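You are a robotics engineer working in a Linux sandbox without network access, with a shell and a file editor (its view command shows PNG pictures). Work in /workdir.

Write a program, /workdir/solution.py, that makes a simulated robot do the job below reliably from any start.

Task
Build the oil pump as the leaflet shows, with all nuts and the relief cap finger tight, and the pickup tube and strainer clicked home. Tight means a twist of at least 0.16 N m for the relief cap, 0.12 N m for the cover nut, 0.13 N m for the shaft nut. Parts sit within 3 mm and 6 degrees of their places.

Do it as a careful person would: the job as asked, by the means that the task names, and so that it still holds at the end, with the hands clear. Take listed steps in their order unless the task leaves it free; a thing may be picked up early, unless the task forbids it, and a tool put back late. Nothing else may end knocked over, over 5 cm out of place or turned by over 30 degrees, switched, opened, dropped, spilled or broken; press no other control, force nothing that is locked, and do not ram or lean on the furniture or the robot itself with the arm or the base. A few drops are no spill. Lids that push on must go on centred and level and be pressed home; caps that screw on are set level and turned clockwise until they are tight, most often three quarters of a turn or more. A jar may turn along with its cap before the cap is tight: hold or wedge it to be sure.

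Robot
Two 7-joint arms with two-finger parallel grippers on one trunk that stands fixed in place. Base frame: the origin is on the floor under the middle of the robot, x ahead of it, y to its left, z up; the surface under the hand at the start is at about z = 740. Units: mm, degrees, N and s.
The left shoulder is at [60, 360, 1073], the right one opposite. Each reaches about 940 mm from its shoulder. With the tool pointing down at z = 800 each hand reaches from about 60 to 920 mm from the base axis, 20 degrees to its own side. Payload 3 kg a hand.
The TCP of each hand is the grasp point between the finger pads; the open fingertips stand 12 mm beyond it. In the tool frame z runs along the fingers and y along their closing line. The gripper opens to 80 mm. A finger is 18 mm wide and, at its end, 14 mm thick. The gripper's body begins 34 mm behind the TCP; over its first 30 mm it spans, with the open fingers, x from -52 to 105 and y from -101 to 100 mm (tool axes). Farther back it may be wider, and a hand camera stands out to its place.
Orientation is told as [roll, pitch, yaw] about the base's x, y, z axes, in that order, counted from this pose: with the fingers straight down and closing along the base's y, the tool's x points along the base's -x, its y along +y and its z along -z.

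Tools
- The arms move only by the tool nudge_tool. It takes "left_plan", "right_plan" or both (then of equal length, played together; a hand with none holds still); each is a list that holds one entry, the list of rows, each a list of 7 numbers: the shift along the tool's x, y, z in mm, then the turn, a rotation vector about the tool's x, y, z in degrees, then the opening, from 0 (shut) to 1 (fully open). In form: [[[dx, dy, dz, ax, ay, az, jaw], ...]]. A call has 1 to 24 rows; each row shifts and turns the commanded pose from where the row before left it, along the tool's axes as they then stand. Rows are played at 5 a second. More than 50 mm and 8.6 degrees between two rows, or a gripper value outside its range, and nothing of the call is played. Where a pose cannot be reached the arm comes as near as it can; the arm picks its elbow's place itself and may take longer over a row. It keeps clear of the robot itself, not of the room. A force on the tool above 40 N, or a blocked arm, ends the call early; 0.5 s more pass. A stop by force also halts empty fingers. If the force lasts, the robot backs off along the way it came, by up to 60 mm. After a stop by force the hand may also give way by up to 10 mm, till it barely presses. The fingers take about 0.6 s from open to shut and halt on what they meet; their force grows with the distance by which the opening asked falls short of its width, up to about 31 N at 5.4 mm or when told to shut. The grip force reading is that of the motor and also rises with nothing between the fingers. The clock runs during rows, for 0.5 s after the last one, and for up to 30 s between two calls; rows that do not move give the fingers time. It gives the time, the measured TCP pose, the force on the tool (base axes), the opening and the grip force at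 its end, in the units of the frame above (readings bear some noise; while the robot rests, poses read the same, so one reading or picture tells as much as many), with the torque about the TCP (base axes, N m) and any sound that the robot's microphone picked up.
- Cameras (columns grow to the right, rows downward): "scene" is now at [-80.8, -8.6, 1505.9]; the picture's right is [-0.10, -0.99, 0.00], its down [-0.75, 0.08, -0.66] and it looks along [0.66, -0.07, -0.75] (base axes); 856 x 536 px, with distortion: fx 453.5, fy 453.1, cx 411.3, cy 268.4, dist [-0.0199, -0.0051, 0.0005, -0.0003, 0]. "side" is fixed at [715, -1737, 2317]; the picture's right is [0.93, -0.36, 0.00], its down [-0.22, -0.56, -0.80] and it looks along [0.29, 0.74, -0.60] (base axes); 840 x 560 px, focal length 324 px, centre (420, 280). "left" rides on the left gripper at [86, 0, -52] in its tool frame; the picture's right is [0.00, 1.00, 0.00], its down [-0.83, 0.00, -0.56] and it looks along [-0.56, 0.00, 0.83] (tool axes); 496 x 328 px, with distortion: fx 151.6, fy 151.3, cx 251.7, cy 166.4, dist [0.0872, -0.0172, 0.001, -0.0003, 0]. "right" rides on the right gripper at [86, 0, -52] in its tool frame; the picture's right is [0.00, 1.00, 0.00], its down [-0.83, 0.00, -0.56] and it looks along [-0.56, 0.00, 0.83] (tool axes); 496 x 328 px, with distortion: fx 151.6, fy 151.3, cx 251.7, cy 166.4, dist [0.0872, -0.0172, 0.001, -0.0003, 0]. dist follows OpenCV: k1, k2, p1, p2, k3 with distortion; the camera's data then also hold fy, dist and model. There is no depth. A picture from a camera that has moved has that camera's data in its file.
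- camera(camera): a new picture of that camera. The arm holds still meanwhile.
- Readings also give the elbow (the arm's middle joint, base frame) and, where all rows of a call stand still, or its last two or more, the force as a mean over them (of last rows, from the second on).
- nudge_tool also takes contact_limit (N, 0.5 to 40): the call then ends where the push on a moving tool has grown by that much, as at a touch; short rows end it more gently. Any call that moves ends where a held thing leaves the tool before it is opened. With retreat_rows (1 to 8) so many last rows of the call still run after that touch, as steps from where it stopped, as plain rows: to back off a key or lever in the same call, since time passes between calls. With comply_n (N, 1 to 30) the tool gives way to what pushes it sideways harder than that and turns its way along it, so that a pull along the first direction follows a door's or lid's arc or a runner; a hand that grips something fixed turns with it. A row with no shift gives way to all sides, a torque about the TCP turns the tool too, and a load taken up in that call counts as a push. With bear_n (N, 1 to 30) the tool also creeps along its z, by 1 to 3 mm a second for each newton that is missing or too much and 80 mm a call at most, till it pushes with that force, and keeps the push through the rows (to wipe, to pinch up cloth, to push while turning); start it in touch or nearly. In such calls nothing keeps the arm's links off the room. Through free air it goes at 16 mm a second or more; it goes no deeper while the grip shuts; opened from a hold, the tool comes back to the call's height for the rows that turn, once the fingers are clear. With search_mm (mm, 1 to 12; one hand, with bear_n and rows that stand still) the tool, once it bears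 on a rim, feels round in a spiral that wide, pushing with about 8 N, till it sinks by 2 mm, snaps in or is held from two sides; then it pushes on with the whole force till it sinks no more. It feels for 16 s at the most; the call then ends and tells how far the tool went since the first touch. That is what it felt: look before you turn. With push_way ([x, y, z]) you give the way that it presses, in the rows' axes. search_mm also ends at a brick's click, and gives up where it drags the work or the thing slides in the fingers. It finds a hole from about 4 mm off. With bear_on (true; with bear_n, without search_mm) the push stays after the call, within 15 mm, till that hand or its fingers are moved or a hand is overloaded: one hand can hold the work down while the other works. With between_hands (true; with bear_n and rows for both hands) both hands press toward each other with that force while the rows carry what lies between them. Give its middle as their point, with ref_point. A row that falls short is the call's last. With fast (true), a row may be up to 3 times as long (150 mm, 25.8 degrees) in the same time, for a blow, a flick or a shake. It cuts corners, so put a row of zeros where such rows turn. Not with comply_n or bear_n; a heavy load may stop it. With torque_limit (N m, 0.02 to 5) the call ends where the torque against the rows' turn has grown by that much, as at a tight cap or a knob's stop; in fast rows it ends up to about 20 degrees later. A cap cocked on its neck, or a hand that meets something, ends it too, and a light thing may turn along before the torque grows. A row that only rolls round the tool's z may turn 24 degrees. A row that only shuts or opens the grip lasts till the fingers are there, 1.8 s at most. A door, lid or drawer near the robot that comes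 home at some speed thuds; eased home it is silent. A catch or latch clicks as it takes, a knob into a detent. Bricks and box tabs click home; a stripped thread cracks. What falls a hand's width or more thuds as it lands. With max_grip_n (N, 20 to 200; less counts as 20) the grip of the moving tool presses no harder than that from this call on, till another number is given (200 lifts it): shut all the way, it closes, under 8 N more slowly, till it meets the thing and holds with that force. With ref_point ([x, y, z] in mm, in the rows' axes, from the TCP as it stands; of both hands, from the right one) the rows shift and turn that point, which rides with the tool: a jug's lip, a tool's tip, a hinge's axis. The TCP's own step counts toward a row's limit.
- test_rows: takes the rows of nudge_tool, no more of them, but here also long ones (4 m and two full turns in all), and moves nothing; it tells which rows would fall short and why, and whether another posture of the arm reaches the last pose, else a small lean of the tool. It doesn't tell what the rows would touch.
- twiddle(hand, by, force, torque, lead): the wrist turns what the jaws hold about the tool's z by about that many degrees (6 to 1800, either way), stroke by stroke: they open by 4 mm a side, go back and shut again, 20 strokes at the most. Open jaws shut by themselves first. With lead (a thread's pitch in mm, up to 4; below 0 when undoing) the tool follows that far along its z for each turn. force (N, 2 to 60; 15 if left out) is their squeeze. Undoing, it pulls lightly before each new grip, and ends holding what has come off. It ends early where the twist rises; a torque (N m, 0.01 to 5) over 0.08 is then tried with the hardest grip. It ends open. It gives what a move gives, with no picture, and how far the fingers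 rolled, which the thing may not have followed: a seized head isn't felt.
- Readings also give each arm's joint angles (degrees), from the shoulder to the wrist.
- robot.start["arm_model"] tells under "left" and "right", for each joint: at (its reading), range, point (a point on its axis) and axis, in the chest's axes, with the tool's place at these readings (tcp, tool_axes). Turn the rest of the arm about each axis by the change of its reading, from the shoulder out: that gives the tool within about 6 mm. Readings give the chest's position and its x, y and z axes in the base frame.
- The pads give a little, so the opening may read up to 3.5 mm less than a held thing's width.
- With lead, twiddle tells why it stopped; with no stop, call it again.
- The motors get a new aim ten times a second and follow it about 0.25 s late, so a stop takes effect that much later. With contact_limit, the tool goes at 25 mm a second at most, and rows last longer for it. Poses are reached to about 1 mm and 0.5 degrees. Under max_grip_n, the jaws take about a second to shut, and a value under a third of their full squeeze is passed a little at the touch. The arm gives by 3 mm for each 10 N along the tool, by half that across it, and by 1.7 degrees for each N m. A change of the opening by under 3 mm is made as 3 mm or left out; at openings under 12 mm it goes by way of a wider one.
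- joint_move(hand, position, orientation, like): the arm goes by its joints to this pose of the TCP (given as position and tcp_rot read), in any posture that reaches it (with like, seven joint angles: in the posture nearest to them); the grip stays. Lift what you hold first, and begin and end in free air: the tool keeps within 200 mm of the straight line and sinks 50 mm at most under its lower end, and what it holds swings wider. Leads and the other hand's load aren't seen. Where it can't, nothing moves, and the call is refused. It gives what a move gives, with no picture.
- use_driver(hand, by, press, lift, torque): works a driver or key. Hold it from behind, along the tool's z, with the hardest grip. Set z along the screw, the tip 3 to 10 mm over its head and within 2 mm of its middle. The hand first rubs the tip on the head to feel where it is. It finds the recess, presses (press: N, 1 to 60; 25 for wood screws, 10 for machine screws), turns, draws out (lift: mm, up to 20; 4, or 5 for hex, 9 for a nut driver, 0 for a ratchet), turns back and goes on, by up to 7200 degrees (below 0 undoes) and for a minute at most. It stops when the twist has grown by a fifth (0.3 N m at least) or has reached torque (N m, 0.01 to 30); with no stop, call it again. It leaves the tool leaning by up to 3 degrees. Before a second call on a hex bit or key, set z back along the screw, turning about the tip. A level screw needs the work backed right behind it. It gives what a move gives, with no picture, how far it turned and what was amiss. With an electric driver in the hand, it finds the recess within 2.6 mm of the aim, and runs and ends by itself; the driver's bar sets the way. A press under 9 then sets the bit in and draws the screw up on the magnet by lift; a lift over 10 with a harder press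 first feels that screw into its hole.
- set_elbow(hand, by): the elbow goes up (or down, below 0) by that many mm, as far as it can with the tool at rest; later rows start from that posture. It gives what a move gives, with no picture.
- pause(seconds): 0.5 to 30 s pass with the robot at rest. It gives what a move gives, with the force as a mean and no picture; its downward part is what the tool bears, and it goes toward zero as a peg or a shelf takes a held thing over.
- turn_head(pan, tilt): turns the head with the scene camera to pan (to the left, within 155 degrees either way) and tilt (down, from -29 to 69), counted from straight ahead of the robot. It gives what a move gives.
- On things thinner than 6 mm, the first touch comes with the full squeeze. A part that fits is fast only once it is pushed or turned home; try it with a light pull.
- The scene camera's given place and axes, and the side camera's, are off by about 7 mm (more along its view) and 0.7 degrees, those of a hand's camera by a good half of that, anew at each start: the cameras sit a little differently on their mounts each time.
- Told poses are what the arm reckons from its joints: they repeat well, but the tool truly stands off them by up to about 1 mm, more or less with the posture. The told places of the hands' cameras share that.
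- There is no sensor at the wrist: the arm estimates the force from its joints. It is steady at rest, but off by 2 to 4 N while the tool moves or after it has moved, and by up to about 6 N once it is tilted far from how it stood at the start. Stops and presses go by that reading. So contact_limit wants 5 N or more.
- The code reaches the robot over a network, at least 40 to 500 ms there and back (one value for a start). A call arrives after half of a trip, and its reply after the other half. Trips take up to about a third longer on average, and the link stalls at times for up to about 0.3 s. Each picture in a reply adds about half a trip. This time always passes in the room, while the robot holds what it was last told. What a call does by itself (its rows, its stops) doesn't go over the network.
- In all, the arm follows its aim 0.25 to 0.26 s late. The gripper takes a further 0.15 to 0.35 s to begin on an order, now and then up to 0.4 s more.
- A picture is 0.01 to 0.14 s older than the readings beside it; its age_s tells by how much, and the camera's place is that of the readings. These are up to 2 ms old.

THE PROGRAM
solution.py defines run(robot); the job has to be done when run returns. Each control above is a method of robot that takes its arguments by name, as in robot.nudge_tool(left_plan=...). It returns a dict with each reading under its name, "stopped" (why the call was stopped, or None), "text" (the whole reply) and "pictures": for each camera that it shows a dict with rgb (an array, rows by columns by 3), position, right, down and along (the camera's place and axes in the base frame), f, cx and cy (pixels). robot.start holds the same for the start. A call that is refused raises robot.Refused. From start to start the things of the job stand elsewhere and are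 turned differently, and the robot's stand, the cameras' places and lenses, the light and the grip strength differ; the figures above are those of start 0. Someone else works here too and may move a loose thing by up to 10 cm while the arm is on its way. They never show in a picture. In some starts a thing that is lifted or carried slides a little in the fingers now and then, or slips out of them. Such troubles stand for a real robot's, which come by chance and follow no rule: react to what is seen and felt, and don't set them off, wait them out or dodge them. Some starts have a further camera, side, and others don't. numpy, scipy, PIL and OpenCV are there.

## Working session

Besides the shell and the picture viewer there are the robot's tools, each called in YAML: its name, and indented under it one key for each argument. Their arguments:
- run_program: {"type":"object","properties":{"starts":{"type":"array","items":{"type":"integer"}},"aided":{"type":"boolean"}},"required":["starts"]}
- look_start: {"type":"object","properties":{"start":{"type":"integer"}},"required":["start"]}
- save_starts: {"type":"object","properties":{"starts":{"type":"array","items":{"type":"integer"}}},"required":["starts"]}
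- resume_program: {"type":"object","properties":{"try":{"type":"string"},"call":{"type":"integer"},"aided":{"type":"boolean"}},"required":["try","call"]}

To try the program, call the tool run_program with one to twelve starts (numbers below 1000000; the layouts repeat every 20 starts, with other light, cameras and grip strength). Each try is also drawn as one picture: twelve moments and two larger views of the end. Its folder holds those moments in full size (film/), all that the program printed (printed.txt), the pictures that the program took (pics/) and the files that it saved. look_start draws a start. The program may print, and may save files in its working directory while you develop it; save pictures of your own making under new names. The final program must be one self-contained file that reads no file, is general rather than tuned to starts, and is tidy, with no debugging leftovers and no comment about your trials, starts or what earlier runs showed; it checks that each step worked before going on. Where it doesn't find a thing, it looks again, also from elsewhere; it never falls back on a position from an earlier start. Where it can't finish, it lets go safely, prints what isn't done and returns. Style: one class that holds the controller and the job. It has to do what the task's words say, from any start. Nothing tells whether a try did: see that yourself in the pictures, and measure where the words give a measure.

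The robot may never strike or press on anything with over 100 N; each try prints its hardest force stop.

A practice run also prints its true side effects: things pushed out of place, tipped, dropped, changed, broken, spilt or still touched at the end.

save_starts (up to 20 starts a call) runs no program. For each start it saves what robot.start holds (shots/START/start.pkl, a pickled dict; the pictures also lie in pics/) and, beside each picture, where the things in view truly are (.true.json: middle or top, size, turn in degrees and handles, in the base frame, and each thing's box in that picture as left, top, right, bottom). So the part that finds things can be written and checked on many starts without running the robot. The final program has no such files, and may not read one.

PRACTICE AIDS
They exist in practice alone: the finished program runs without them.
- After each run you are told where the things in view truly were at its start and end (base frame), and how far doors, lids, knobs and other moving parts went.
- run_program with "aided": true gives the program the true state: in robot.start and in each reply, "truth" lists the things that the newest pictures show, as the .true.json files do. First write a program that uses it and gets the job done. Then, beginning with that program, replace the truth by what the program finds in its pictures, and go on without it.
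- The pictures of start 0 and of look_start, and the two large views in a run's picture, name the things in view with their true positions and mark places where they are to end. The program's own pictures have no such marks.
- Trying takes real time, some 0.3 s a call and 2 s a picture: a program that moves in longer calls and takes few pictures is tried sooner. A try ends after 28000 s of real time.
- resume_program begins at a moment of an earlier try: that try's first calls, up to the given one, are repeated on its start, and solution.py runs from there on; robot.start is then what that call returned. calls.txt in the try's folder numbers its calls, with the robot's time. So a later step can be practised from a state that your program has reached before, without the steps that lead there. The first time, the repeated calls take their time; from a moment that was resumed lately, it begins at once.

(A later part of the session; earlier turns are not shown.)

```bash
cd /workdir && cat src/75_find.py src/80_job.py
```

```text
    def scan(self, places, turn=0):
        """Pictures of the bench from above these places, each taken by the hand of that side, turned inward by turn."""
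        hands = [HANDS[int(y < -100)] for _, y in places]
        views = [self.look_at(hand, np.array([x, y, TABLE]), 240, -SIDE[hand] * (90 if x > 700 else turn), opening=0)
                 for hand, (x, y) in sorted(zip(hands, places), key=lambda stop: stop[0] in self.parked)]
        return [view for view in views if view]

    def scan_rows(self, rows, shift=0, turn=0):
        columns = enumerate((420, 210, 0, -200, -410, -620))
        return self.scan([(x, y + shift) for column, y in columns for x in rows[::(-1) ** column]], turn)

    def map_room(self, views):
        self.bench, (leaflet, *boxes) = map_bench(views)
        self.walls = [solid(leaflet, 3)] + [solid(box, 15) for box in boxes]

    def calibrate_cameras(self, views):
        """Finds the body and, from its gasket, how each hand's camera sits on its mount."""
        guesses, tried = [find_gasket(view, (600, -100), (330, 450)) for view in views], []
        for _ in range(4):
            for hand in HANDS:
                self.park(hand)
            scene = add_colour_maps(make_view(self.robot.camera(camera="scene")["pictures"]["scene"]))
            guesses.append(find_gasket(scene, (600, -100), (330, 450)))
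            self.body = max(guesses, key=lambda guess: guess[1] - sum(apart(guess[0], at) < 30 for at in tried))[0]
            centre, shares = at_height(self.body, FACE), []
            tried.append(centre)
            for hand in sorted(HANDS, key=lambda hand: apart(shoulder(hand), centre)):
                yaw = bearing(centre - shoulder(hand))
                close = [self.look_at(hand, centre, height, yaw + turn, back)
                         for turn, height, back in ((0, 200, 0), (0, 130, 90), (80, 130, 30), (-80, 130, 30))]
                close = [view for view in close if view]
                if not close:
                    break
                start = max((find_gasket(view, centre, (140, 140)) for view in close), key=lambda guess: guess[1])[0]
                self.mount[hand], found, share = calibrate(close, self.body if shares else start)
                if share < 0.6:
                    break
                self.body = self.body if shares else found
                shares.append(share)
            if len(shares) == len(HANDS):
                return
        raise Mishap("the pump's body was not found")

    def survey(self):
        """Finds the body, the bench's free room and the parts."""
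        views = self.scan_rows((300, 450))
        self.map_room(views)
        self.calibrate_cameras(views[1::3])
        for view in views:
            remount(view, self.mount[view.hand])
        views += self.scan_rows((605, 760))
        self.map_room(views)
        self.update_map(views, 0.22)
        for part in [part for part in self.loose if part.score < (0.5 if part.tilt else 0.42) and part.name != "rack"]:
            self.lose(part)
            self.search()
            self.sought = False
        if len(self.loose) < len(SEATS) + 1:
            self.search()

    def update_map(self, views, poorest):
        """Adds to the map those parts that it lacks and that the views show."""
        wanted = ["rack"] + [seat.name for seat in SEATS[self.fitted:]]
        for part in self.loose:
            wanted.remove(part.name)
        self.loose = find_parts(views, wanted, self.loose, self.pump_pieces(), self.bench, poorest)

    def forget(self, part):
        self.loose = [other for other in self.loose if other is not part]

    def lose(self, part):
        self.forget(part)
        self.lost_at = middle_of(part)

    def check_map(self, views, parts):
        """Takes those of these parts off the map that the views do not show in their places."""
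        for part in parts:
            if match_part(views_of(views, part.foot, 4), part, 6).score < 0.25:
                self.forget(part)

    def search(self):
        """Looks for what the map lacks: once round the place where a part was lost, else all over the bench."""
        count, near = len(self.loose), None if self.sought else self.lost_at
        self.lost_at, self.sought = None, True
        if near is not None:
            views = self.scan([near[:2] + way for way in ((-150, 80), (-150, -80), (0, -80), (0, 80))])
            self.check_map(views, [part for part in self.loose if part.name != "rack" and apart(part.foot, near) < 140])
            self.update_map(views, 0.36)
        if len(self.loose) <= count:
            views = self.scan_rows(*next(self.patterns))
            self.check_map(views, self.loose)
            self.update_map(views, 0.22)

    def inspect(self, hand, part, yaw):
        """A part as it shows from close above; it takes the place of the roughly known one on the map."""
        sort, top = part.kind, at_height(middle_of(part), top_of(part))
        view = self.look_at(hand, top, 70 + 0.7 * sort.radius, yaw, 10 + 0.4 * sort.radius, sort.opening)
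        self.forget(part)
        beside = [piece for other in self.loose if other.name != "rack" for piece in pieces_of(other)]
        found = recognise(view, part, self.pump_pieces() + beside) if view else part
        if found.score < (0.3 if apart(middle_of(found), top) < 7 else 0.45):
            self.lose(part)
            raise Mishap("it is no longer where it was seen")
        self.loose.append(found)
        return found

    def locate_body(self, hand, yaw):
        """Measures where the body stands now, by its gasket or by the cover on it."""
        names = [seat.name for seat in SEATS[:self.fitted]]
        centre, higher = at_height(self.body, FACE), 70 * ("tube" in names)
        looks = [(functools.partial(self.look_at, hand, centre, height + higher, yaw + turn, 45), reach)
                 for height, turn, reach in ((130, 0, 0), (130, 60, 0), (200, -60, 130), (200, 0, 130))]
        for look, reach in [(functools.partial(self.look_across, hand, yaw), 0)] * bool(self.held[hand]) + looks:
            view = look()
            if view is None:
                continue
            if "cover" in names:
                found, share = covered_pose(view, self.body, reach, SEATS[names.index("cover") + 1:self.fitted])
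            else:
                found, share = gasket_pose(view, self.body, reach)
            if share > (0.3 if "tube" in names else 0.5):
                self.body = found
                return
        raise Mishap("the pump's body was not found")

    # ----------------------------------------------------------------------- taking and setting down

    def seat_goal(self, seat):
        """Where a part is held when it is home, or when it is let go to sink home by itself."""
        part = make_part(seat.name, placed(self.body, [*seat.place, 0]), self.body[2], 0, seat.foot + seat.drop)
        lean = 1 if seat.thread else 58.5 if seat.name == "tube" else 27
        return goal_for(part, seat.period, seat.sweeps, lean, -1.5 if seat.thread else 1.5)

    def free_spots(self, part, near):
        """Places on the bench with room all round for a part, those first that are near and easy to reach."""
        cells = survey_grid(TABLE)[::15, ::15][ndimage.binary_erosion(self.bench, iterations=45)[::15, ::15]]
        things = [self.pump_pieces()] + [pieces_of(other) for other in self.loose if other is not part]
        size = max(part.kind.radius, part.kind.height / 2 * (part.tilt > 0))
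        cells = [cell for cell in cells if not any(covers(thing, cell, size + 45) for thing in things)]
        costs = [apart(cell, near) / 300 + sum(min(strain(hand, pose_at(cell + 30 * UP, 0)), 2) for hand in HANDS)
                 + sum(covers(thing, cell, size + 80) for thing in things) / 2 for cell in cells]
        spots_found = []
        for index in np.argsort(costs):
            if all(apart(cells[index], other) > 70 for other in spots_found):
                spots_found.append(cells[index])
        return spots_found[:8]

    def stopovers(self, part, near, rough=False):
        """Goals on the bench for a part: first those that right it, then those that only give it more room."""
        tilts = [righting(part)] + [tilt for tilt in part.kind.lies if max(righting(part), 45) < tilt <= part.tilt]
        for tilt, spot in itertools.product([part.tilt] if rough else tilts, self.free_spots(part, near)):
            yield from goals_at(part.name, spot, tilt)

    def room(self, but, turn=0):
        return {hand: self.obstacles(hand, but, turn) for hand in HANDS}

    def next_move(self, part, hands=HANDS):
        """The plan that takes a part to its seat or to a better place on the bench.

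        It goes to the bench if it is not its turn, if it has fallen over or may lie propped on something, or to spare
        a leaning grip. If it cannot be taken properly, or has been missed twice, a rough grip moves it to open ground.
        """
        misses = sum(apart(place, middle_of(part)) < 30 for place in self.misses)
        turn, ways = self.turn_of(part), grips(part) if misses < 2 else []
        solids, later, home = self.room([part]), self.room([part], turn), self.seat_goal(SEATS[turn])
        propped = any(covers(pieces_of(other), along_axis(part, height), 10) for other in self.loose
                      if other is not part for height in (0, part.kind.height))
        ready = turn == self.fitted and (part.tilt == 0 or (part.name == "tube" and not propped))
        plan = plan_move(hands, part, ways, home, solids) if ready else None
        if plan and plan.lean <= 2:
            return Record(**vars(plan), direct=True)
        for rough in (False,) if plan else (False, True):
            ways = usable(hands, rough_grips(part, 8 + 4 * misses) if rough else ways, solids)
            for goal in self.stopovers(part, middle_of(part), rough) if ways else ():
                relay = plan_move(hands, part, ways, goal, solids)
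                if relay and (plan is None or relay.lean < plan.lean) and (rough or leads_on(goal, home, later)):
                    return Record(**vars(relay), direct=False)
        return plan and Record(**vars(plan), direct=True)

    def best_move(self, parts):
        """The plan for the one of these parts that is easiest to move on, or None."""
        return min(filter(None, map(self.next_move, parts)), key=lambda plan: (not plan.direct, plan.cost), default=None)

    def choose(self, seat):
        """The next move on the way to filling a seat.

        Parts that the growing pump would hem in are moved aside first, and so are those that block the wanted one.
        """
        if self.lost_at is not None or not any(part.name == seat.name for part in self.loose):
            self.search()
        due = [part for part in self.loose if part.name == seat.name]
        later = [part for part in self.loose if self.fitted < self.turn_of(part) < len(SEATS)]
        hemmed = (part for part in later if apart(middle_of(part), self.body) < 220
                  and awkwardness(part, self.room([part], self.turn_of(part))) > awkwardness(part, self.room([part])) + 2)
        blocking = (other for other in later if any(apart(middle_of(part), middle_of(other)) < 160
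                                                    and awkwardness(part, self.room([part, other])) < np.inf for part in due))
        plan = self.best_move(hemmed) or self.best_move(due) or self.best_move(blocking)
        if plan is None:
            self.snags, self.misses = [], []
            for part in due:
                self.lose(part)
            raise Mishap("there is no way to take it" if due else "it was not found")
        return plan

    def fetch(self, seat):
        """Takes up the part for a seat, by way of the bench if need be, and returns the plan for putting it in."""
        for _ in range(7):
            plan = self.choose(seat)
            if plan.direct and seat.name in BULKY:
                self.locate_body(plan.hand, plan.put[3])
            for sure in (False, True):
                plan = self.next_move(self.inspect(plan.hand, plan.part, plan.pick[3]), [plan.hand])
                if plan is None or self.hover(plan) or sure:
                    break
            if plan:
                self.grasp(plan)
                if plan.direct:
                    return plan
                self.set_down(plan.hand, plan.goal, plan.put[3])
        raise Mishap("there is no way to take it")

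    def hover(self, plan):
        """Takes the open hand over a part and tells whether the part is still there."""
        part = plan.part
        self.travel(plan.hand, shifted(plan.pick, (top_of(part) + 29 - plan.pick[2]) * UP), plan.opening)
        found = match_part([self.look(plan.hand)], part, 12)
        return found.score > 0.3 and apart(found.foot, part.foot) < 3

    def grasp(self, plan):
        """Takes hold of a part. Where the fingers meet something, they are kept away from there in the next try."""
        hand, part, pick = plan.hand, plan.part, plan.pick
        self.misses.append(middle_of(part))
        if self.move(hand, pick, step=5, contact_limit=8) and self.pose(hand)[2] > pick[2] + 2:
            tips = [piece @ axes_of(pick).T + pick[:3] for piece in finger_pieces(plan.opening + 10)[:2]]
            self.snags += [solid(tip, -4) for tip in tips]
            self.lose(part)
            raise Mishap("the fingers met something on their way down")
        self.set_jaws(hand, 0)
        held = taken(part, plan) if plan.rough else in_hand(part, pose_at(self.pose(hand)[:3], *pick[3:]))
        leeway = 80 if plan.rough else 8 if part.tilt or plan.lean > 2 else 2.5
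        if not -2.5 < self.reading(hand, "grip_width") - held.width < leeway:
            self.set_jaws(hand, plan.opening)
            self.lose(part)
            raise Mishap("the fingers did not close on it")
        self.forget(part)
        self.held[hand], self.snags, self.misses, self.sought = held, [], [], False

    def release(self, hand, opening):
        self.held[hand] = None
        if self.opening[hand] == 0:
            self.set_jaws(hand, opening)

    def set_down(self, hand, goal, yaw):
        """Stands or lays the part in a hand on the bench."""
        put = put_near(self.held[hand], goal, yaw)
        self.travel(hand, shifted(put, 22 * UP))
        self.lower(hand, put[2] - 4)
        axes = axes_of(put) @ self.held[hand].axes
        self.loose.append(make_part(goal.name, middle_of(goal), bearing(axes[:, 0] + axes[:, 2]), goal.tilt))
        self.release(hand, self.held[hand].release)
        self.shift(hand, 45 * UP, step=12)
        if goal.tilt not in (0, *goal.kind.lies):
            self.lose(self.loose[-1])

    def recover(self, hand):
        """Frees a hand after a mishap; what it holds goes back on the bench."""
        if not self.held[hand] and self.opening[hand] == 0 and self.reading(hand, "grip_width") > 5:
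            self.set_jaws(hand, min(self.reading(hand, "grip_width") + 11, 80))
        if self.pose(hand)[2] < 900:
            self.shift(hand, 45 * UP, step=8)
        if self.held[hand]:
            self.begun, solids = None, self.obstacles(hand)
            for goal in self.stopovers(self.held[hand], self.pose(hand)):
                put = best_put(hand, self.held[hand], goal, solids, {})[1]
                if put is not None:
                    self.set_down(hand, goal, put[3])
                    return
            raise Mishap("there is no room to set it down")

    # ----------------------------------------------------------------------- fitting

    def feel_for_hole(self, hand):
        """Lets the part in a hand feel round for its hole; tells whether it sank or is held from two sides."""
        start = self.pose(hand)
        self.play(hand, [(self.aim[hand], 0)] * 3, bear_n=10, search_mm=3.5, push_way=(-axes_of(start)[2]).tolist())
        self.aim[hand] = self.pose(hand)
        return self.pose(hand)[2] < start[2] - 1.5 or apart(self.pose(hand), start) < 1.2

    def wind_down(self, hand, put, sweep):
        """Turns a gear to and fro under a light push till it sinks into mesh, or over the flats of its shaft."""
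        touch, pivot = self.aim[hand], self.aim[hand][:3] + axes_of(self.aim[hand]) @ self.held[hand].foot
        steps = np.linspace(0, sweep, sweep // 25 + 1)
        for turn in steps[1:] if put[3] - touch[3] < sweep / 2 else steps[-2::-1]:
            self.move(hand, shifted(swivel(touch, pivot, put[3] - turn), -3.5 * UP), turn=4)
            if self.pose(hand)[2] < touch[2] - 2.2:
                return
        self.move(hand, lifted(self.aim[hand], self.pose(hand)[2] + 2))

    def insert(self, hand, seat, put, sweep):
        """Lowers the part in a hand into its place, as far as it goes without force."""
        end, in_hole = put[2] + seat.thread, False
        self.move(hand, shifted(put, (seat.entry + 4 - seat.foot - seat.drop) * UP), step=4, contact_limit=7)
        for attempt in range(6):
            self.lower(hand, end - 2.5 * (not seat.drop))
            left = self.pose(hand)[2] - end
            if left < (1.5 if seat.thread else 3.5) or (in_hole and left < (13 if seat.clicks else 7)):
                return
            if seat.keyed and attempt % 3 < 2 and left < seat.keyed - seat.foot + 6:
                self.wind_down(hand, put, sweep)
            else:
                in_hole = self.feel_for_hole(hand)
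        raise Mishap("it did not go in")

    def feel_top(self, hand, seat):
        """Sets the fingertips on a part that the hand has let go, and returns how far above its seat it stands."""
        sort, start = KINDS[seat.name], self.aim[hand]
        place = placed(self.body, [*seat.place, seat.foot + sort.crown + 12.3])
        opening, solids = (sort.width - 8) * (sort.width > 20), self.obstacles(hand)
        points = gripper_points(opening)
        poses = [pose_at(place, start[3] + turn, pitch) for pitch in (0, start[4]) for turn in (0, 30, -30, 60, -60)]
        touch = min(poses, key=lambda pose: strain(hand, pose) + crowding(points, pose, solids)
                    + np.abs(pose - start)[3] / 20 + abs(pose[4]) / 4)
        touch[2] += 9 * np.sin(np.radians(abs(touch[4])))
        above = shifted(touch, 12 * UP)
        self.play(hand, [(lifted(start, above[2]), self.opening[hand]), (above, self.opening[hand])])
        self.set_jaws(hand, opening)
        self.lower(hand, touch[2] - 5)
        return self.pose(hand)[2] - touch[2]

    def press_home(self, hand, most):
        """Pushes down, by no more than most, till something clicks or the push is a firm one, and eases off."""
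        start = self.pose(hand)[2]
        for _ in range(int(most / 2) + 6):
            if ("snap" in self.sounds or self.pose(hand)[2] < start - most or self.shift(hand, -2 * UP)
                    or self.reading(hand, "contact_force")[2] > 31):
                break
        self.move(hand, lifted(self.aim[hand], self.pose(hand)[2]))

    def push_home(self, hand, seat):
        """Lets go of a part in its place and makes sure that it is home."""
        if seat.clicks:
            self.press_home(hand, 9)
        self.release(hand, KINDS[seat.name].release)
        if seat.drop > KINDS[seat.name].height:
            return
        proud = self.feel_top(hand, seat)
        if proud > 1.5 or (seat.clicks and "snap" not in self.sounds):
            before = self.pose(hand)[2]
            self.press_home(hand, proud + 3)
            proud -= before - self.pose(hand)[2]
        self.begun.proud = proud
        self.shift(hand, 15 * UP, step=8)
        if abs(proud) > 3 or (seat.clicks and "snap" not in self.sounds):
            raise Mishap(f"it stands {proud:.0f} mm off its seat")

    def take_again(self, seat):
        """Grips the part anew that was left in its place before it was home."""
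        plan, sort = self.begun, KINDS[seat.name]
        self.locate_body(plan.hand, plan.put[3])
        plan.put = put_near(plan.held, self.seat_goal(seat), plan.put[3])
        grip = shifted(plan.put, max(plan.proud, 0) * UP)
        self.travel(plan.hand, lifted(grip, max(grip[2], seat.foot + sort.height) + 30), sort.release)
        self.move(plan.hand, grip, step=4, contact_limit=7)
        self.set_jaws(plan.hand, 0)
        if self.reading(plan.hand, "grip_width") < sort.width - 3:
            self.begun, self.lost_at = None, grip[:3] if self.lost_at is None else self.lost_at
            raise Mishap("it is not in its place")
        self.lost_at = None

    def fit(self, seat):
        """Brings a part to its seat, or goes on with one that was left there, and makes sure that it is home."""
        fresh = self.begun is None
        if fresh:
            plan = self.fetch(seat)
            if seat.name not in BULKY:
                self.locate_body(plan.hand, plan.put[3])
            plan.held, plan.proud, self.sounds = self.held[plan.hand], 0.0, ""
            plan.put = put_near(plan.held, self.seat_goal(seat), plan.put[3])
            self.travel(plan.hand, shifted(plan.put, (seat.top + 12 - seat.foot - seat.drop) * UP))
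            self.begun = plan
        else:
            plan = self.begun
            self.take_again(seat)
        if fresh or not seat.thread:
            self.held[plan.hand] = plan.held
            self.insert(plan.hand, seat, plan.put, plan.sweep)
        if seat.thread:
            self.screw(plan.hand, seat, plan.put, plan.sweep, fresh)
        else:
            self.push_home(plan.hand, seat)
        self.begun = None

    # ----------------------------------------------------------------------- screwing

    def run_down(self, hand, seat, put, sweep, next_yaw):
        """Starts a nut on its thread and spins it to a little short of its seat, with its flats set for the next yaw.

        The strokes give way to the side force, so that the hand finds the thread's axis, which is returned.
        """
        def turned_on(pose, angle):
            return shifted(yawed(pose, -angle), -PITCH * angle / 360 * UP)

        total, jaw = (seat.thread / PITCH - 0.15) * 360, KINDS[seat.name].release
        total -= (total - put[3] + next_yaw) % 60
        axis = self.pose(hand)[:3] + axes_of(put) @ self.held[hand].foot
        pressed = pose_at(self.aim[hand][:3] - 3 * UP, put[3])
        self.move(hand, pressed, turned_on(pressed, sweep), turn=12)
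        self.held[hand] = None
        for done in np.arange(sweep, total - 1, sweep):
            axis = axis + 0.07 * np.clip(self.reading(hand, "contact_force"), -10, 10)
            start = pose_at(at_height(axis, put[2] + seat.thread - PITCH * done / 360 + 1), put[3])
            end = turned_on(start, min(sweep, total - done))
            self.play(hand, [(self.aim[hand], jaw), (start, jaw), (start, 0), (end, 0)], 1, 24, torque_limit=0.6)
            self.trim(hand, 0.3 * UP)
            if self.reading(hand, "grip_width") < KINDS[seat.name].width - 3:
                raise Mishap("it has come off its thread")
        return axis

    def tighten(self, hand, seat, start, sweep, strokes, bracing=None):
        """Turns a nut in short steps from a start pose on, till it is tight.

        It is tight once it has thrice held its twist with some to spare, or its corners force the fingers apart.
        The twist is the fall of the wrist's moment as the fingers open.
        """
        sort, narrowest, firm = KINDS[seat.name], np.inf, 0
        for _ in range(strokes):
            self.move(hand, start, opening=sort.release, **({} if start[4] else {"step": 1, "turn": 24}))
            self.trim(hand, 0.7 * UP)
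            slack = self.reading(hand, "moment")[2]
            for turn in range(12, sweep + 1, 12):
                if bracing:
                    self.brace(bracing)
                shut = [(yawed(start, 12 - turn), 0)] * (self.opening[hand] > 0)
                self.play(hand, shut + [(yawed(start, -turn), 0)])
                wider = self.reading(hand, "grip_width") - sort.width
                if wider < -3:
                    raise Mishap("it has come off its thread")
                narrowest = min(narrowest, wider)
                forced = narrowest < 0.8 and narrowest + 0.45 < wider < sort.width / 6
                if firm or forced or self.reading(hand, "moment")[2] - slack > seat.twist:
                    self.call("pause", seconds=0.5)
                    loaded = self.reading(hand, "moment")[2]
                    self.set_jaws(hand, sort.release)
                    slack = self.reading(hand, "moment")[2]
                    firm = firm + 1 if loaded - slack > 1.4 * seat.twist else 0
                    if firm == 3 or (forced and loaded - slack > 0.7 * seat.twist):
                        return
            if self.opening[hand] == 0:
                self.set_jaws(hand, sort.release)
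        raise Mishap("it did not get tight")

    def brace(self, way):
        """Presses the holder's fingertips against the drive gear, unless they still press on it."""
        holder, inward = way.holder, axes_of(way.brace)[:, 2]
        if self.reading(holder, "contact_force") @ inward > -12:
            self.move(holder, shifted(way.brace, -10 * inward), step=5, contact_limit=10)
            self.trim(holder, 0.7)
            self.move(holder, shifted(way.brace, -8 * inward), shifted(way.brace, 6 * inward), step=2, contact_limit=6)
            self.play(holder, [(self.aim[holder], 0)] * 3, bear_n=20, bear_on=True)

    def screw(self, hand, seat, put, sweep, fresh):
        """Screws a nut tight; a fresh one is still at the top of its thread."""
        way = self.plan_bracing() if seat.name == "shaft nut" else None
        axis = self.run_down(hand, seat, put, sweep, way.start[3] if way else put[3]) if fresh else put[:3]
        self.release(hand, KINDS[seat.name].release)
        if way is None:
            self.tighten(hand, seat, pose_at(at_height(axis, put[2] + 0.3), put[3]), sweep, 3 * 360 // sweep)
            return
        back = shifted(way.brace, -40 * axes_of(way.brace)[:, 2])
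        self.travel(way.holder, back, 0)
        try:
            self.brace(way)
            self.follow(way.turner, self.route(way.turner, shifted(way.start, 25 * UP), 33), 33)
            self.tighten(way.turner, seat, way.start, 60, 18, way)
        finally:
            self.set_jaws(way.turner, 33)
            self.park(way.turner)
            self.follow(way.holder, [back])
            self.park(way.holder)

    def plan_bracing(self):
        shaft = placed(self.body, [*LONG_SHAFT, 0])
        way = min((bracing(holder, shaft, -yaw * SIDE[holder], self.obstacles(holder))
                   for holder in HANDS for yaw in range(60, 121, 10)), key=lambda way: way.cost)
        if way.cost == np.inf:
            raise Mishap("there is no room to hold the drive gear")
        return way

    # ----------------------------------------------------------------------- the job

    def attempt(self, step, name):
        """Tries a step several times, with both hands freed after each mishap; tells whether it worked."""
        for _ in range(12):
            try:
                for hand in set(HANDS) - self.parked if self.troubled else ():
                    self.recover(hand)
                self.troubled = False
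                step()
                return True
            except (Mishap, self.robot.Refused) as trouble:
                self.troubled = True
                print(f"{name}: {trouble}")
        return False

    def build(self):
        if self.attempt(self.survey, "survey"):
            for seat in SEATS:
                if not self.attempt(functools.partial(self.fit, seat), seat.name):
                    break
                self.fitted += 1
        for hand in sorted(HANDS, key=lambda hand: hand in self.parked):
            self.attempt(functools.partial(self.park, hand), f"{hand} arm")
        left = [seat.name for seat in SEATS[self.fitted:]]
        print("Not fitted: " + ", ".join(left) if left else "The pump is built.")


def run(robot):
    PumpBuilder(robot).build()
```

```bash
cd /workdir && cat src/60_plan.py src/70_control.py
```

```text
# --------------------------------------------------------------------------- where the parts go

def seat(name, place, foot, entry, top=None, period=10, sweeps=(0,), keyed=0.0, drop=0.0, thread=0.0, twist=0.0,
         clicks=False):
    """A part's place in the body's frame.

    foot, entry, top: the heights of its foot when it is home, where the fit begins and over all that it must pass.
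    period: the turn between two ways to put it in. sweeps: the clockwise turns for which the hand wants room.
    keyed: the height of its foot at which it goes further only if it is turned the right way.
    drop: how far it sinks by itself. thread: how far it is screwed down, to a twist (N m).
    """
    pieces = [piece + [*place, foot] for piece in KINDS[name].shape]
    return Record(name=name, place=place, foot=foot, entry=entry, top=top or entry, period=period, sweeps=sweeps,
                  keyed=keyed, drop=drop, thread=thread, twist=twist, clicks=clicks, pieces=pieces)


PITCH = 1.5
BULKY = ("cover", "tube", "strainer")  # in the hand, these hide the pump from its camera
SCREWED = {"period": 5, "sweeps": (240, 180, 120, 60)}
SEATS = [
    *(seat("dowel", place, 754, FACE) for place in DOWEL_HOLES),
    seat("short gear", SHORT_SHAFT, 745, 772.3, FACE),
    seat("long gear", LONG_SHAFT, 745, 772.3, FACE, sweeps=(50,), keyed=769),
    seat("plunger", RELIEF, 744, 790.1, drop=30),
    seat("spring", RELIEF, 770, 790.1),
    seat("relief cap", RELIEF, 781, 790.1, 806, thread=6.0, twist=0.16, **SCREWED),
    seat("cover", (0, 0), 780.5, 803, 845, period=360, drop=8),
    seat("bush", LONG_SHAFT, 786, 830, 845),
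    seat("bush", SHORT_SHAFT, 786, 811),
    *(seat("cover nut", place, 790.4, 803, thread=8.6, twist=0.12, **SCREWED) for place in STUDS),
    seat("drive gear", LONG_SHAFT, 812, 845, sweeps=(200,), keyed=830),
    seat("shaft nut", LONG_SHAFT, 831.6, 845, thread=9.4, twist=0.13, **SCREWED),
    seat("tube", PORT, 791, 808, 822, clicks=True),
    seat("strainer", PORT, 863, 873, clicks=True),
]


def top_of(part):
    return np.vstack(pieces_of(part))[:, 2].max()


def grip(lean, pose, opening, rough=False):
    """A way to take a part; lean is its cost. A rough one is good for nothing but to move the part elsewhere."""
    return Record(lean=lean, pick=pose, opening=opening, rough=rough)


def grips(part):
    """The proper ways to take a part, each with a cost for its lean or for missing a nut's flats."""
    yaws = turns_to(part.yaw + part.kind.across, part.kind.flats)
    if part.tilt % 180:
        leans = itertools.product(range(-30, 56, 5), (0, -12, 12, -24, 24))
        ways = [((pitch / 40) ** 2 + abs(roll) / 4, pose) for pitch, roll in leans for yaw in turns_to(part.yaw, 180)
                for pose in [grip_pose(part, yaw, pitch, roll)] if bite(in_hand(part, pose)) > 2.5]
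    elif part.tilt:
        ways = [((pitch / 40) ** 2, grip_pose(part, yaw, pitch)) for pitch in range(-29, 56, 6) for yaw in yaws]
    else:
        skews = (0, 15, 30, 45) if part.kind.flats == 60 else (0,)
        ways = [(0.3 * abs(pitch) + 1.5 * abs(roll) + 9 * (skew > 0), grip_pose(part, yaw + skew, pitch, roll))
                for pitch, roll, skew in itertools.product((0, -8, 8, -16, 16, -26, 26), (0, -5, 5), skews) for yaw in yaws]
    return [grip(lean, pose, part.kind.opening) for lean, pose in ways]


def rough_grips(part, spare):
    """Ways to get some hold of a part from any side, with the fingers open by so much more than they must be."""
    points, ways = skin(pieces_of(part), 2.5), []
    for skew, pitch, off in itertools.product(range(-180, 180, 15), (0, -13, 13, -26, 26, -40, 40), (0, -6, 6)):
        axes = tool_axes(part.yaw + skew, pitch)
        centre = points.mean(0) + off * heading(part.yaw + skew)
        own = (points - centre) @ about_z(part.yaw + skew)
        across = own[np.abs(own[:, 0]) < 11 + abs(pitch) / 3, 1]
        opening = np.ptp(across) + spare
        place = centre + axes[:, 1] * (across.max() + across.min()) / 2
        place[2] = max(part.floor + 1.5 + np.abs(axes[2]) @ [9, 0, 12], top_of(part) - 27)
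        place[:2] += axes[:2, 2] / axes[2, 2] * np.clip(place[2] - centre[2], 0, 12)
        cost = 10 + abs(pitch) / 10 + abs(off) / 3 + 2 * abs(np.sin(np.radians(2 * skew)))
        ways += [grip(cost, pose_at(place, yaw, pitch), opening, True) for yaw in turns_to(part.yaw + skew, 360) if opening < 80]
    return ways


def usable(hands, ways, solids):
    """Those of these ways to take a part for which one of the hands has the reach and the room."""
    return [way for way in ways if any(strain(hand, way.pick) < np.inf
                                       and crowding(gripper_points(way.opening), way.pick, solids[hand]) < np.inf for hand in hands)]


def awkwardness(part, solids):
    """How hard it is for either hand to take a part; infinite where neither can. solids gives each hand's obstacles."""
    least = np.inf
    for way, hand in itertools.product(sorted(grips(part), key=lambda way: way.lean), HANDS):
        if way.lean + 0.5 < least and strain(hand, way.pick) < np.inf:
            least = min(least, way.lean + crowding(gripper_points(way.opening), way.pick, solids[hand]))
    return least


def in_hand(part, pose):
    """A part in the frame of a tool that has taken it at a pose; the pads set it along and midway between them."""
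    own = axes_of(pose).T @ part.axes
    up = own[:, 2] * [1, 0, 1] / np.linalg.norm(own[::2, 2])
    ahead = np.cross(np.cross(up, UP) if part.tilt else own[:, 1], up)
    ahead /= np.linalg.norm(ahead)
    axes = np.column_stack([ahead, np.cross(up, ahead), up])
    hold = axes_of(pose).T @ (part.foot + part.axes @ part.kind.hold - pose[:3]) * [1, 0, 1]
    return Record(**{**vars(part), "foot": hold - axes @ part.kind.hold, "axes": axes},
                  width=part.kind.width, release=part.kind.release)


def taken(part, way):
    """A part in the frame of the tool that has taken it; in a rough grip it is as it lay."""
    if not way.rough:
        return in_hand(part, way.pick)
    own = {"foot": (part.foot - way.pick[:3]) @ axes_of(way.pick), "axes": axes_of(way.pick).T @ part.axes}
    return Record(**{**vars(part), **own}, width=9.0, release=way.opening)


def bite(held):
    """How far the pads reach past the axis of a part that they have taken as it lay."""
    return np.abs(held.axes[:, 0]) @ [9, 0, 12] - held.axes[:, 0] @ held.foot


def put_pose(held, goal):
    """The tool's pose that brings a held part to a goal."""
    axes = goal.axes @ held.axes.T
    return pose_with(goal.foot - axes @ held.foot, axes)


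def swivel(pose, pivot, yaw):
    """A pose turned to another yaw about the upright through a pivot."""
    return pose_at(pivot + about_z(yaw - pose[3]) @ (pose[:3] - pivot), yaw, *pose[4:])


def put_near(held, goal, yaw):
    """The tool's pose, of about this yaw, that brings a held part to a goal."""
    put = put_pose(held, goal)
    return swivel(put, middle_of(goal), yaw + wrap(put[3] - yaw, goal.period))


def goal_for(part, period=10, sweeps=(0,), lean=58.5, gap=1.5):
    """Where a part is to be put, but for whole periods of turn, with the tool's most lean and least gap there."""
    return Record(**vars(part), period=period, sweeps=sweeps, most_lean=lean, least_gap=gap)


def righting(part):
    """The tilt at which a fallen part is let go, so that it settles one stage nearer to how it is fitted from."""
    if part.tilt == 180:
        return 108
    if part.name == "tube":
        return part.kind.lies[0]
    return round(bearing([part.kind.height / 2, part.kind.shape[0][0, 0]]) / 2) * (part.tilt > 0 and "gear" not in part.name)


def goals_at(name, spot, tilt):
    """The ways in which a part can be put on a spot of the bench at a tilt."""
    if tilt == 0 and name != "cover":
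        return [goal_for(make_part(name, spot))]
    return [goal_for(make_part(name, spot, yaw, tilt), 360) for yaw in (180, 135, 225, 90, 270, 0)]


def best_put(hand, held, goal, solids, known):
    """The cost, the pose and the sweep of the best way to bring a held part to a goal; known caches the crowding."""
    first, best = put_pose(held, goal), (np.inf, None, 0)
    if np.abs(first[4:]).max() > goal.most_lean:
        return best
    points = np.vstack([gripper_points(held.release), finger_points(held.width)])
    poses, costs = [swivel(first, middle_of(goal), yaw) for yaw in turns_to(first[3], goal.period)], []
    for pose in poses:
        cost, key = strain(hand, pose), tuple(np.rint(pose))
        if cost < np.inf and key not in known:
            known[key] = crowding(points, pose, solids, goal.least_gap)
        costs.append(cost + known.get(key, 0.0) + (abs(pose[4]) / 40) ** 2)
    for sweep in goal.sweeps:
        count = sweep // goal.period
        for last in range(count, len(poses)):
            cost = max(costs[last - count:last + 1]) + 120 / (sweep or np.inf)
            best = min(best, (cost, poses[last], sweep), key=lambda way: way[0])
    return best


def plan_move(hands, part, ways, goal, solids):
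    """The best of these ways to take a part and bring it to a goal, or None. solids gives each hand's obstacles."""
    picks = [(way.lean + strain(hand, way.pick), hand, way) for way in ways for hand in hands]
    own, best, known = [solid(piece, -3) for piece in pieces_of(part)], Record(cost=np.inf), {}
    for cost, hand, way in sorted(picks, key=lambda pick: pick[0]):
        if cost >= best.cost:
            break
        cost += crowding(gripper_points(way.opening), way.pick, solids[hand])
        if cost < best.cost and crowding(HAND_SKIN, way.pick, own) < np.inf:
            more, put, sweep = best_put(hand, taken(part, way), goal, solids[hand], known)
            cost += more + (0 if put is None else abs(put[3] - way.pick[3]) / 600)
            if cost < best.cost:
                best = Record(**vars(way), cost=cost, part=part, hand=hand, put=put, sweep=sweep, goal=goal)
    return best if best.cost < np.inf else None


def leads_on(goal, home, solids):
    """Whether a part that is put at a goal on the bench can be taken further from there."""
    if goal.tilt not in (0, *goal.kind.lies):
        return True
    if righting(goal) < goal.tilt:
        steps = goals_at(goal.name, middle_of(goal), righting(goal))
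        return any(plan_move(HANDS, goal, grips(goal), step, solids) for step in steps)
    onward = plan_move(HANDS, goal, grips(goal), home, solids)
    return onward is not None and onward.lean <= 2


def bracing(holder, shaft, yaw, solids):
    """How one hand's shut fingertips, from this yaw, keep the drive gear from turning while the other turns the nut.

    The hands lean apart, so that their wrists have room. Gives the cost and the poses at which both begin.
    """
    turner, axes = HANDS[holder == "left"], tool_axes(yaw, -58)
    brace = pose_at(at_height(shaft, 822) - 33 * heading(yaw) - 12 * axes[:, 2], yaw, -58)
    start = pose_at(at_height(shaft, 850), wrap(yaw + 180) + 30, -20)
    cost = strain(holder, brace) + sum(crowding(HAND_SKIN, shifted(brace, -back * axes[:, 2]), solids) for back in (0, 25))
    solids = solids + [hull(piece @ axes.T + brace[:3]) for piece in HAND_PIECES + finger_pieces(0)]
    cost += max(strain(turner, pose) + crowding(gripper_points(33), pose, solids)
                for pose in (yawed(start, -turn) for turn in (0, 30, 60)))
    return Record(cost=cost + abs(abs(yaw) - 90) / 10, holder=holder, turner=turner, brace=brace, start=start)

# --------------------------------------------------------------------------- the controller and the job

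class Mishap(Exception):
    """A step did not work out; it can be tried again."""


class PumpBuilder:
    """Drives the robot and builds the pump."""

    def __init__(self, robot):
        self.robot, self.state = robot, robot.start
        self.aim = {hand: self.pose(hand) for hand in HANDS}
        self.opening = dict.fromkeys(HANDS, 80.0)
        self.mount = {hand: np.zeros(6) for hand in HANDS}
        self.held = dict.fromkeys(HANDS)
        self.parked, self.sounds, self.troubled, self.sought = set(), "", False, False
        self.body = self.bench = self.lost_at = self.begun = None
        self.walls, self.snags, self.misses, self.loose, self.fitted = [], [], [], [], 0
        self.patterns = itertools.cycle([((320, 480, 630, 780), 90, 70), ((280, 430, 580, 730), -90, 0),
                                         ((360, 520, 680, 830), 0, 130)])

    # ----------------------------------------------------------------------- moving

    def call(self, control, **arguments):
        """Runs a control that gives readings and returns why it was stopped, if it was."""
        self.state = getattr(self.robot, control)(**arguments)
        self.sounds += str(self.state.get("heard", ""))
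        return self.state["stopped"] or ("out of reach" if "out of reach" in self.state["text"] else None)

    def reading(self, hand, name):
        return np.array(self.state[f"{hand}_{name}"], float)

    def pose(self, hand):
        place, (roll, pitch, yaw) = self.reading(hand, "position"), self.reading(hand, "tcp_rot")
        wrist = bearing(place - shoulder(hand)) + SIDE[hand] * self.reading(hand, "joint angles")[6]
        return np.array([*place, wrist + wrap(yaw - wrist), pitch, roll])

    def play(self, hand, legs, step=45.0, turn=8.0, **options):
        """Takes a hand along legs, each a pose and an opening, and returns why it was stopped, if it was.

        Rows count from the commanded pose, so that is kept as the hand's aim.
        """
        self.parked.discard(hand)
        stops = [(self.aim[hand], None)]
        for goal, opening in legs:
            stops += [(pose, opening) for pose in steps_along([stops[-1][0], goal], step, turn)[1:] or [goal]]
        for first in range(0, len(stops) - 1, 24):
            batch = stops[first:first + 25]
            rows = [row_between(a, b, opening) for (a, _), (b, opening) in zip(batch, batch[1:])]
            stopped = self.call("nudge_tool", **{f"{hand}_plan": [rows]}, **options)
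            self.aim[hand], self.opening[hand] = batch[-1]
            if "on the row's line" in self.state["text"]:
                self.aim[hand] = nearest_between(batch[0][0], batch[-1][0], self.pose(hand))
            elif stopped:
                self.aim[hand] = self.pose(hand)
            if self.held[hand] and self.reading(hand, "grip_width") < self.held[hand].width / 2:
                self.lost_at, self.held[hand] = self.pose(hand)[:3], None
                raise Mishap("it slipped out of the fingers")
            if stopped:
                return stopped
        return None

    def move(self, hand, *poses, opening=None, **options):
        opening = self.opening[hand] if opening is None else opening
        corners = steps_along([self.aim[hand], *poses], 1e4, 1e4)
        return self.play(hand, [(pose, opening) for pose in corners[1:] or corners], **options)

    def shift(self, hand, vector, **options):
        return self.move(hand, shifted(self.aim[hand], vector), **options)

    def lower(self, hand, z):
        """Lowers a hand gently to a height, or till it touches something."""
        return self.move(hand, lifted(self.aim[hand], z), step=2, contact_limit=7)

    def trim(self, hand, share):
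        """Takes a share of the gap between a free hand and its aim for a drift of the commanded pose."""
        self.aim[hand] = shifted(self.aim[hand], share * (self.pose(hand) - self.aim[hand])[:3])

    def set_jaws(self, hand, opening):
        self.move(hand, opening=opening)

    def turn_of(self, part):
        """The number of the first empty seat that takes a part."""
        return next((n for n in range(self.fitted, len(SEATS)) if SEATS[n].name == part.name), len(SEATS))

    def pump_pieces(self, turn=None):
        """The pieces of the pump, as it is now or as it will be at a later seat's turn."""
        pieces = BODY_PIECES + [piece for seat in SEATS[:turn or self.fitted] for piece in seat.pieces]
        return [] if self.body is None else [placed(self.body, piece) for piece in pieces]

    def obstacles(self, hand, but=(), turn=0):
        """The solids that a hand has to keep clear of, now or at a later turn; among them is the other hand at rest."""
        resting = hull(block((200, -440 * SIDE[hand], 985), (400, -680 * SIDE[hand], 1400)))
        parts = [part for part in self.loose if self.turn_of(part) >= turn and all(part is not other for other in but)]
        return ([resting] + self.walls + self.snags + [solid(piece) for piece in self.pump_pieces(turn)]
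                + [solid(piece - 3 * UP * (part.name == "rack"), 1.5) for part in parts for piece in pieces_of(part)])

    def outline(self, hand, opening=None):
        """Points on a gripper and on what it holds, in the tool's frame."""
        if self.held[hand]:
            return np.vstack([gripper_points(self.reading(hand, "grip_width")), skin(pieces_of(self.held[hand]), 6)])
        return gripper_points(max(self.opening[hand], opening or 0))

    def route(self, hand, goal, opening=None):
        """The poses of a short, clear way: up as far as need be, round the shoulder, and down."""
        start, points, solids = self.aim[hand], self.outline(hand, opening), self.obstacles(hand)
        heights = np.arange(min(start[2], goal[2]), 1040, 20)
        if apart(start, goal) > 130 and self.loose:
            solids.append(solid(block((0, -1000, TABLE), (1200, 1000, max(map(top_of, self.loose))))))
        for least, pull, z in itertools.product((10, 2), (0, 70, 160), heights):
            ends = [lifted(end, max(z, end[2])) for end in (start, goal)]
            way = [ends[0], *swing(hand, *ends, pull), ends[1]]
            path = steps_along(way, 20, 10)
            if (all(strain(hand, pose) < np.inf for pose in path if np.abs(pose - start).max() > 10)
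                    and all(gaps(points, pose, solids).min() >= least for pose in [path[-1], *path])):
                return [*way, goal]
        return None

    def travel(self, hand, goal, opening=None):
        """Takes a hand to a pose through free air, once the other hand is at rest."""
        self.park(HANDS[hand == "left"])
        self.follow(hand, self.route(hand, goal, opening), opening)

    def follow(self, hand, way, opening=None):
        stopped = self.move(hand, *way, opening=opening) if way else "no clear way"
        if stopped == "out of reach":
            self.park(hand)
        if stopped:
            raise Mishap(f"the {hand} arm did not arrive: {stopped}")
        gap = self.pose(hand) - self.aim[hand]
        gap[3:] = wrap(gap[3:]) * (np.abs(wrap(gap[3:])).max() > 0.8)
        if np.linalg.norm(gap[:3]) > 3 or gap[3:].any():
            self.aim[hand] = self.aim[hand] + gap
            self.move(hand, way[-1])
        self.trim(hand, 0.25)
        if abs(self.reading(hand, "joint angles")[2]) > 30 and abs(way[-1][4]) < 10:
            self.call("set_elbow", hand=hand, by=100)

    def park(self, hand):
        """Takes a hand to its side, out of the other's way, and its arm back to its usual posture."""
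        if hand in self.parked:
            return
        rest = pose_at((340, 560 * SIDE[hand], 1000), 0)
        way = self.route(hand, rest)
        if way is None or self.move(hand, *way):
            self.move(hand, lifted(self.aim[hand], rest[2]))
        if np.abs(self.reading(hand, "joint angles") - REST_ANGLES).max() > 20:
            self.call("joint_move", hand=hand, position=rest[:3].tolist(), orientation=[0, 0, 0], like=REST_ANGLES)
            self.aim[hand] = rest
        self.parked.add(hand)

    # ----------------------------------------------------------------------- looking

    def look(self, hand):
        pose, load = self.pose(hand), self.held[hand]
        view = make_view(self.robot.camera(camera=hand)["pictures"][hand], axes_of(pose))
        view.tcp, view.hand = pose[:3], hand
        remount(view, self.mount[hand])
        hide_gripper(view, self.reading(hand, "grip_width"), pieces_of(load) if load else ())
        add_colour_maps(view)
        if rack_among(self.loose):
            discount_rack(view, rack_among(self.loose))
        return view

    def look_from(self, hand, poses, opening=None):
        """A picture from the first of these poses that has room, or None."""
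        self.park(HANDS[hand == "left"])
        points, solids = self.outline(hand, opening), self.obstacles(hand)
        clear = (pose for pose in poses if strain(hand, pose) < 1.3 and gaps(points, pose, solids).min() > 11)
        for way in filter(None, (self.route(hand, pose, opening) for pose in itertools.islice(clear, 12))):
            self.follow(hand, way, opening)
            return self.look(hand)
        return None

    def look_at(self, hand, place, height, yaw, back=0.0, opening=None):
        """A picture from as near as there is room to this height over a place, this yaw and this far back."""
        changes = sorted(itertools.product(range(-270, 271, 15), range(0, 200, 15), range(0, 130, 15)),
                         key=lambda change: 0.25 * abs(change[0]) + change[1] + 0.9 * change[2])
        poses = (viewpoint(place, height + higher, yaw + turn, back + further) for turn, further, higher in changes)
        return self.look_from(hand, poses, opening)

    def look_across(self, hand, yaw):
        """A picture of the pump from beside it, so that the part in the hand does not hang over its open bores."""
        centre, pump = at_height(self.body, FACE), self.pump_pieces()
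        poses = [viewpoint(centre, height, yaw + turn, 45, side * aside) for turn in range(-270, 271, 15)
                 for height in (130, 160, 190) for side in (1, -1) for aside in (100, 120, 140)]
        poses.sort(key=lambda pose: apart(pose, self.aim[hand]) + 2 * apart(pose, centre) + pose[2] + abs(pose[3] - yaw) / 4)
        return self.look_from(hand, (pose for pose in poses if not covers(pump, pose, 45)))
```

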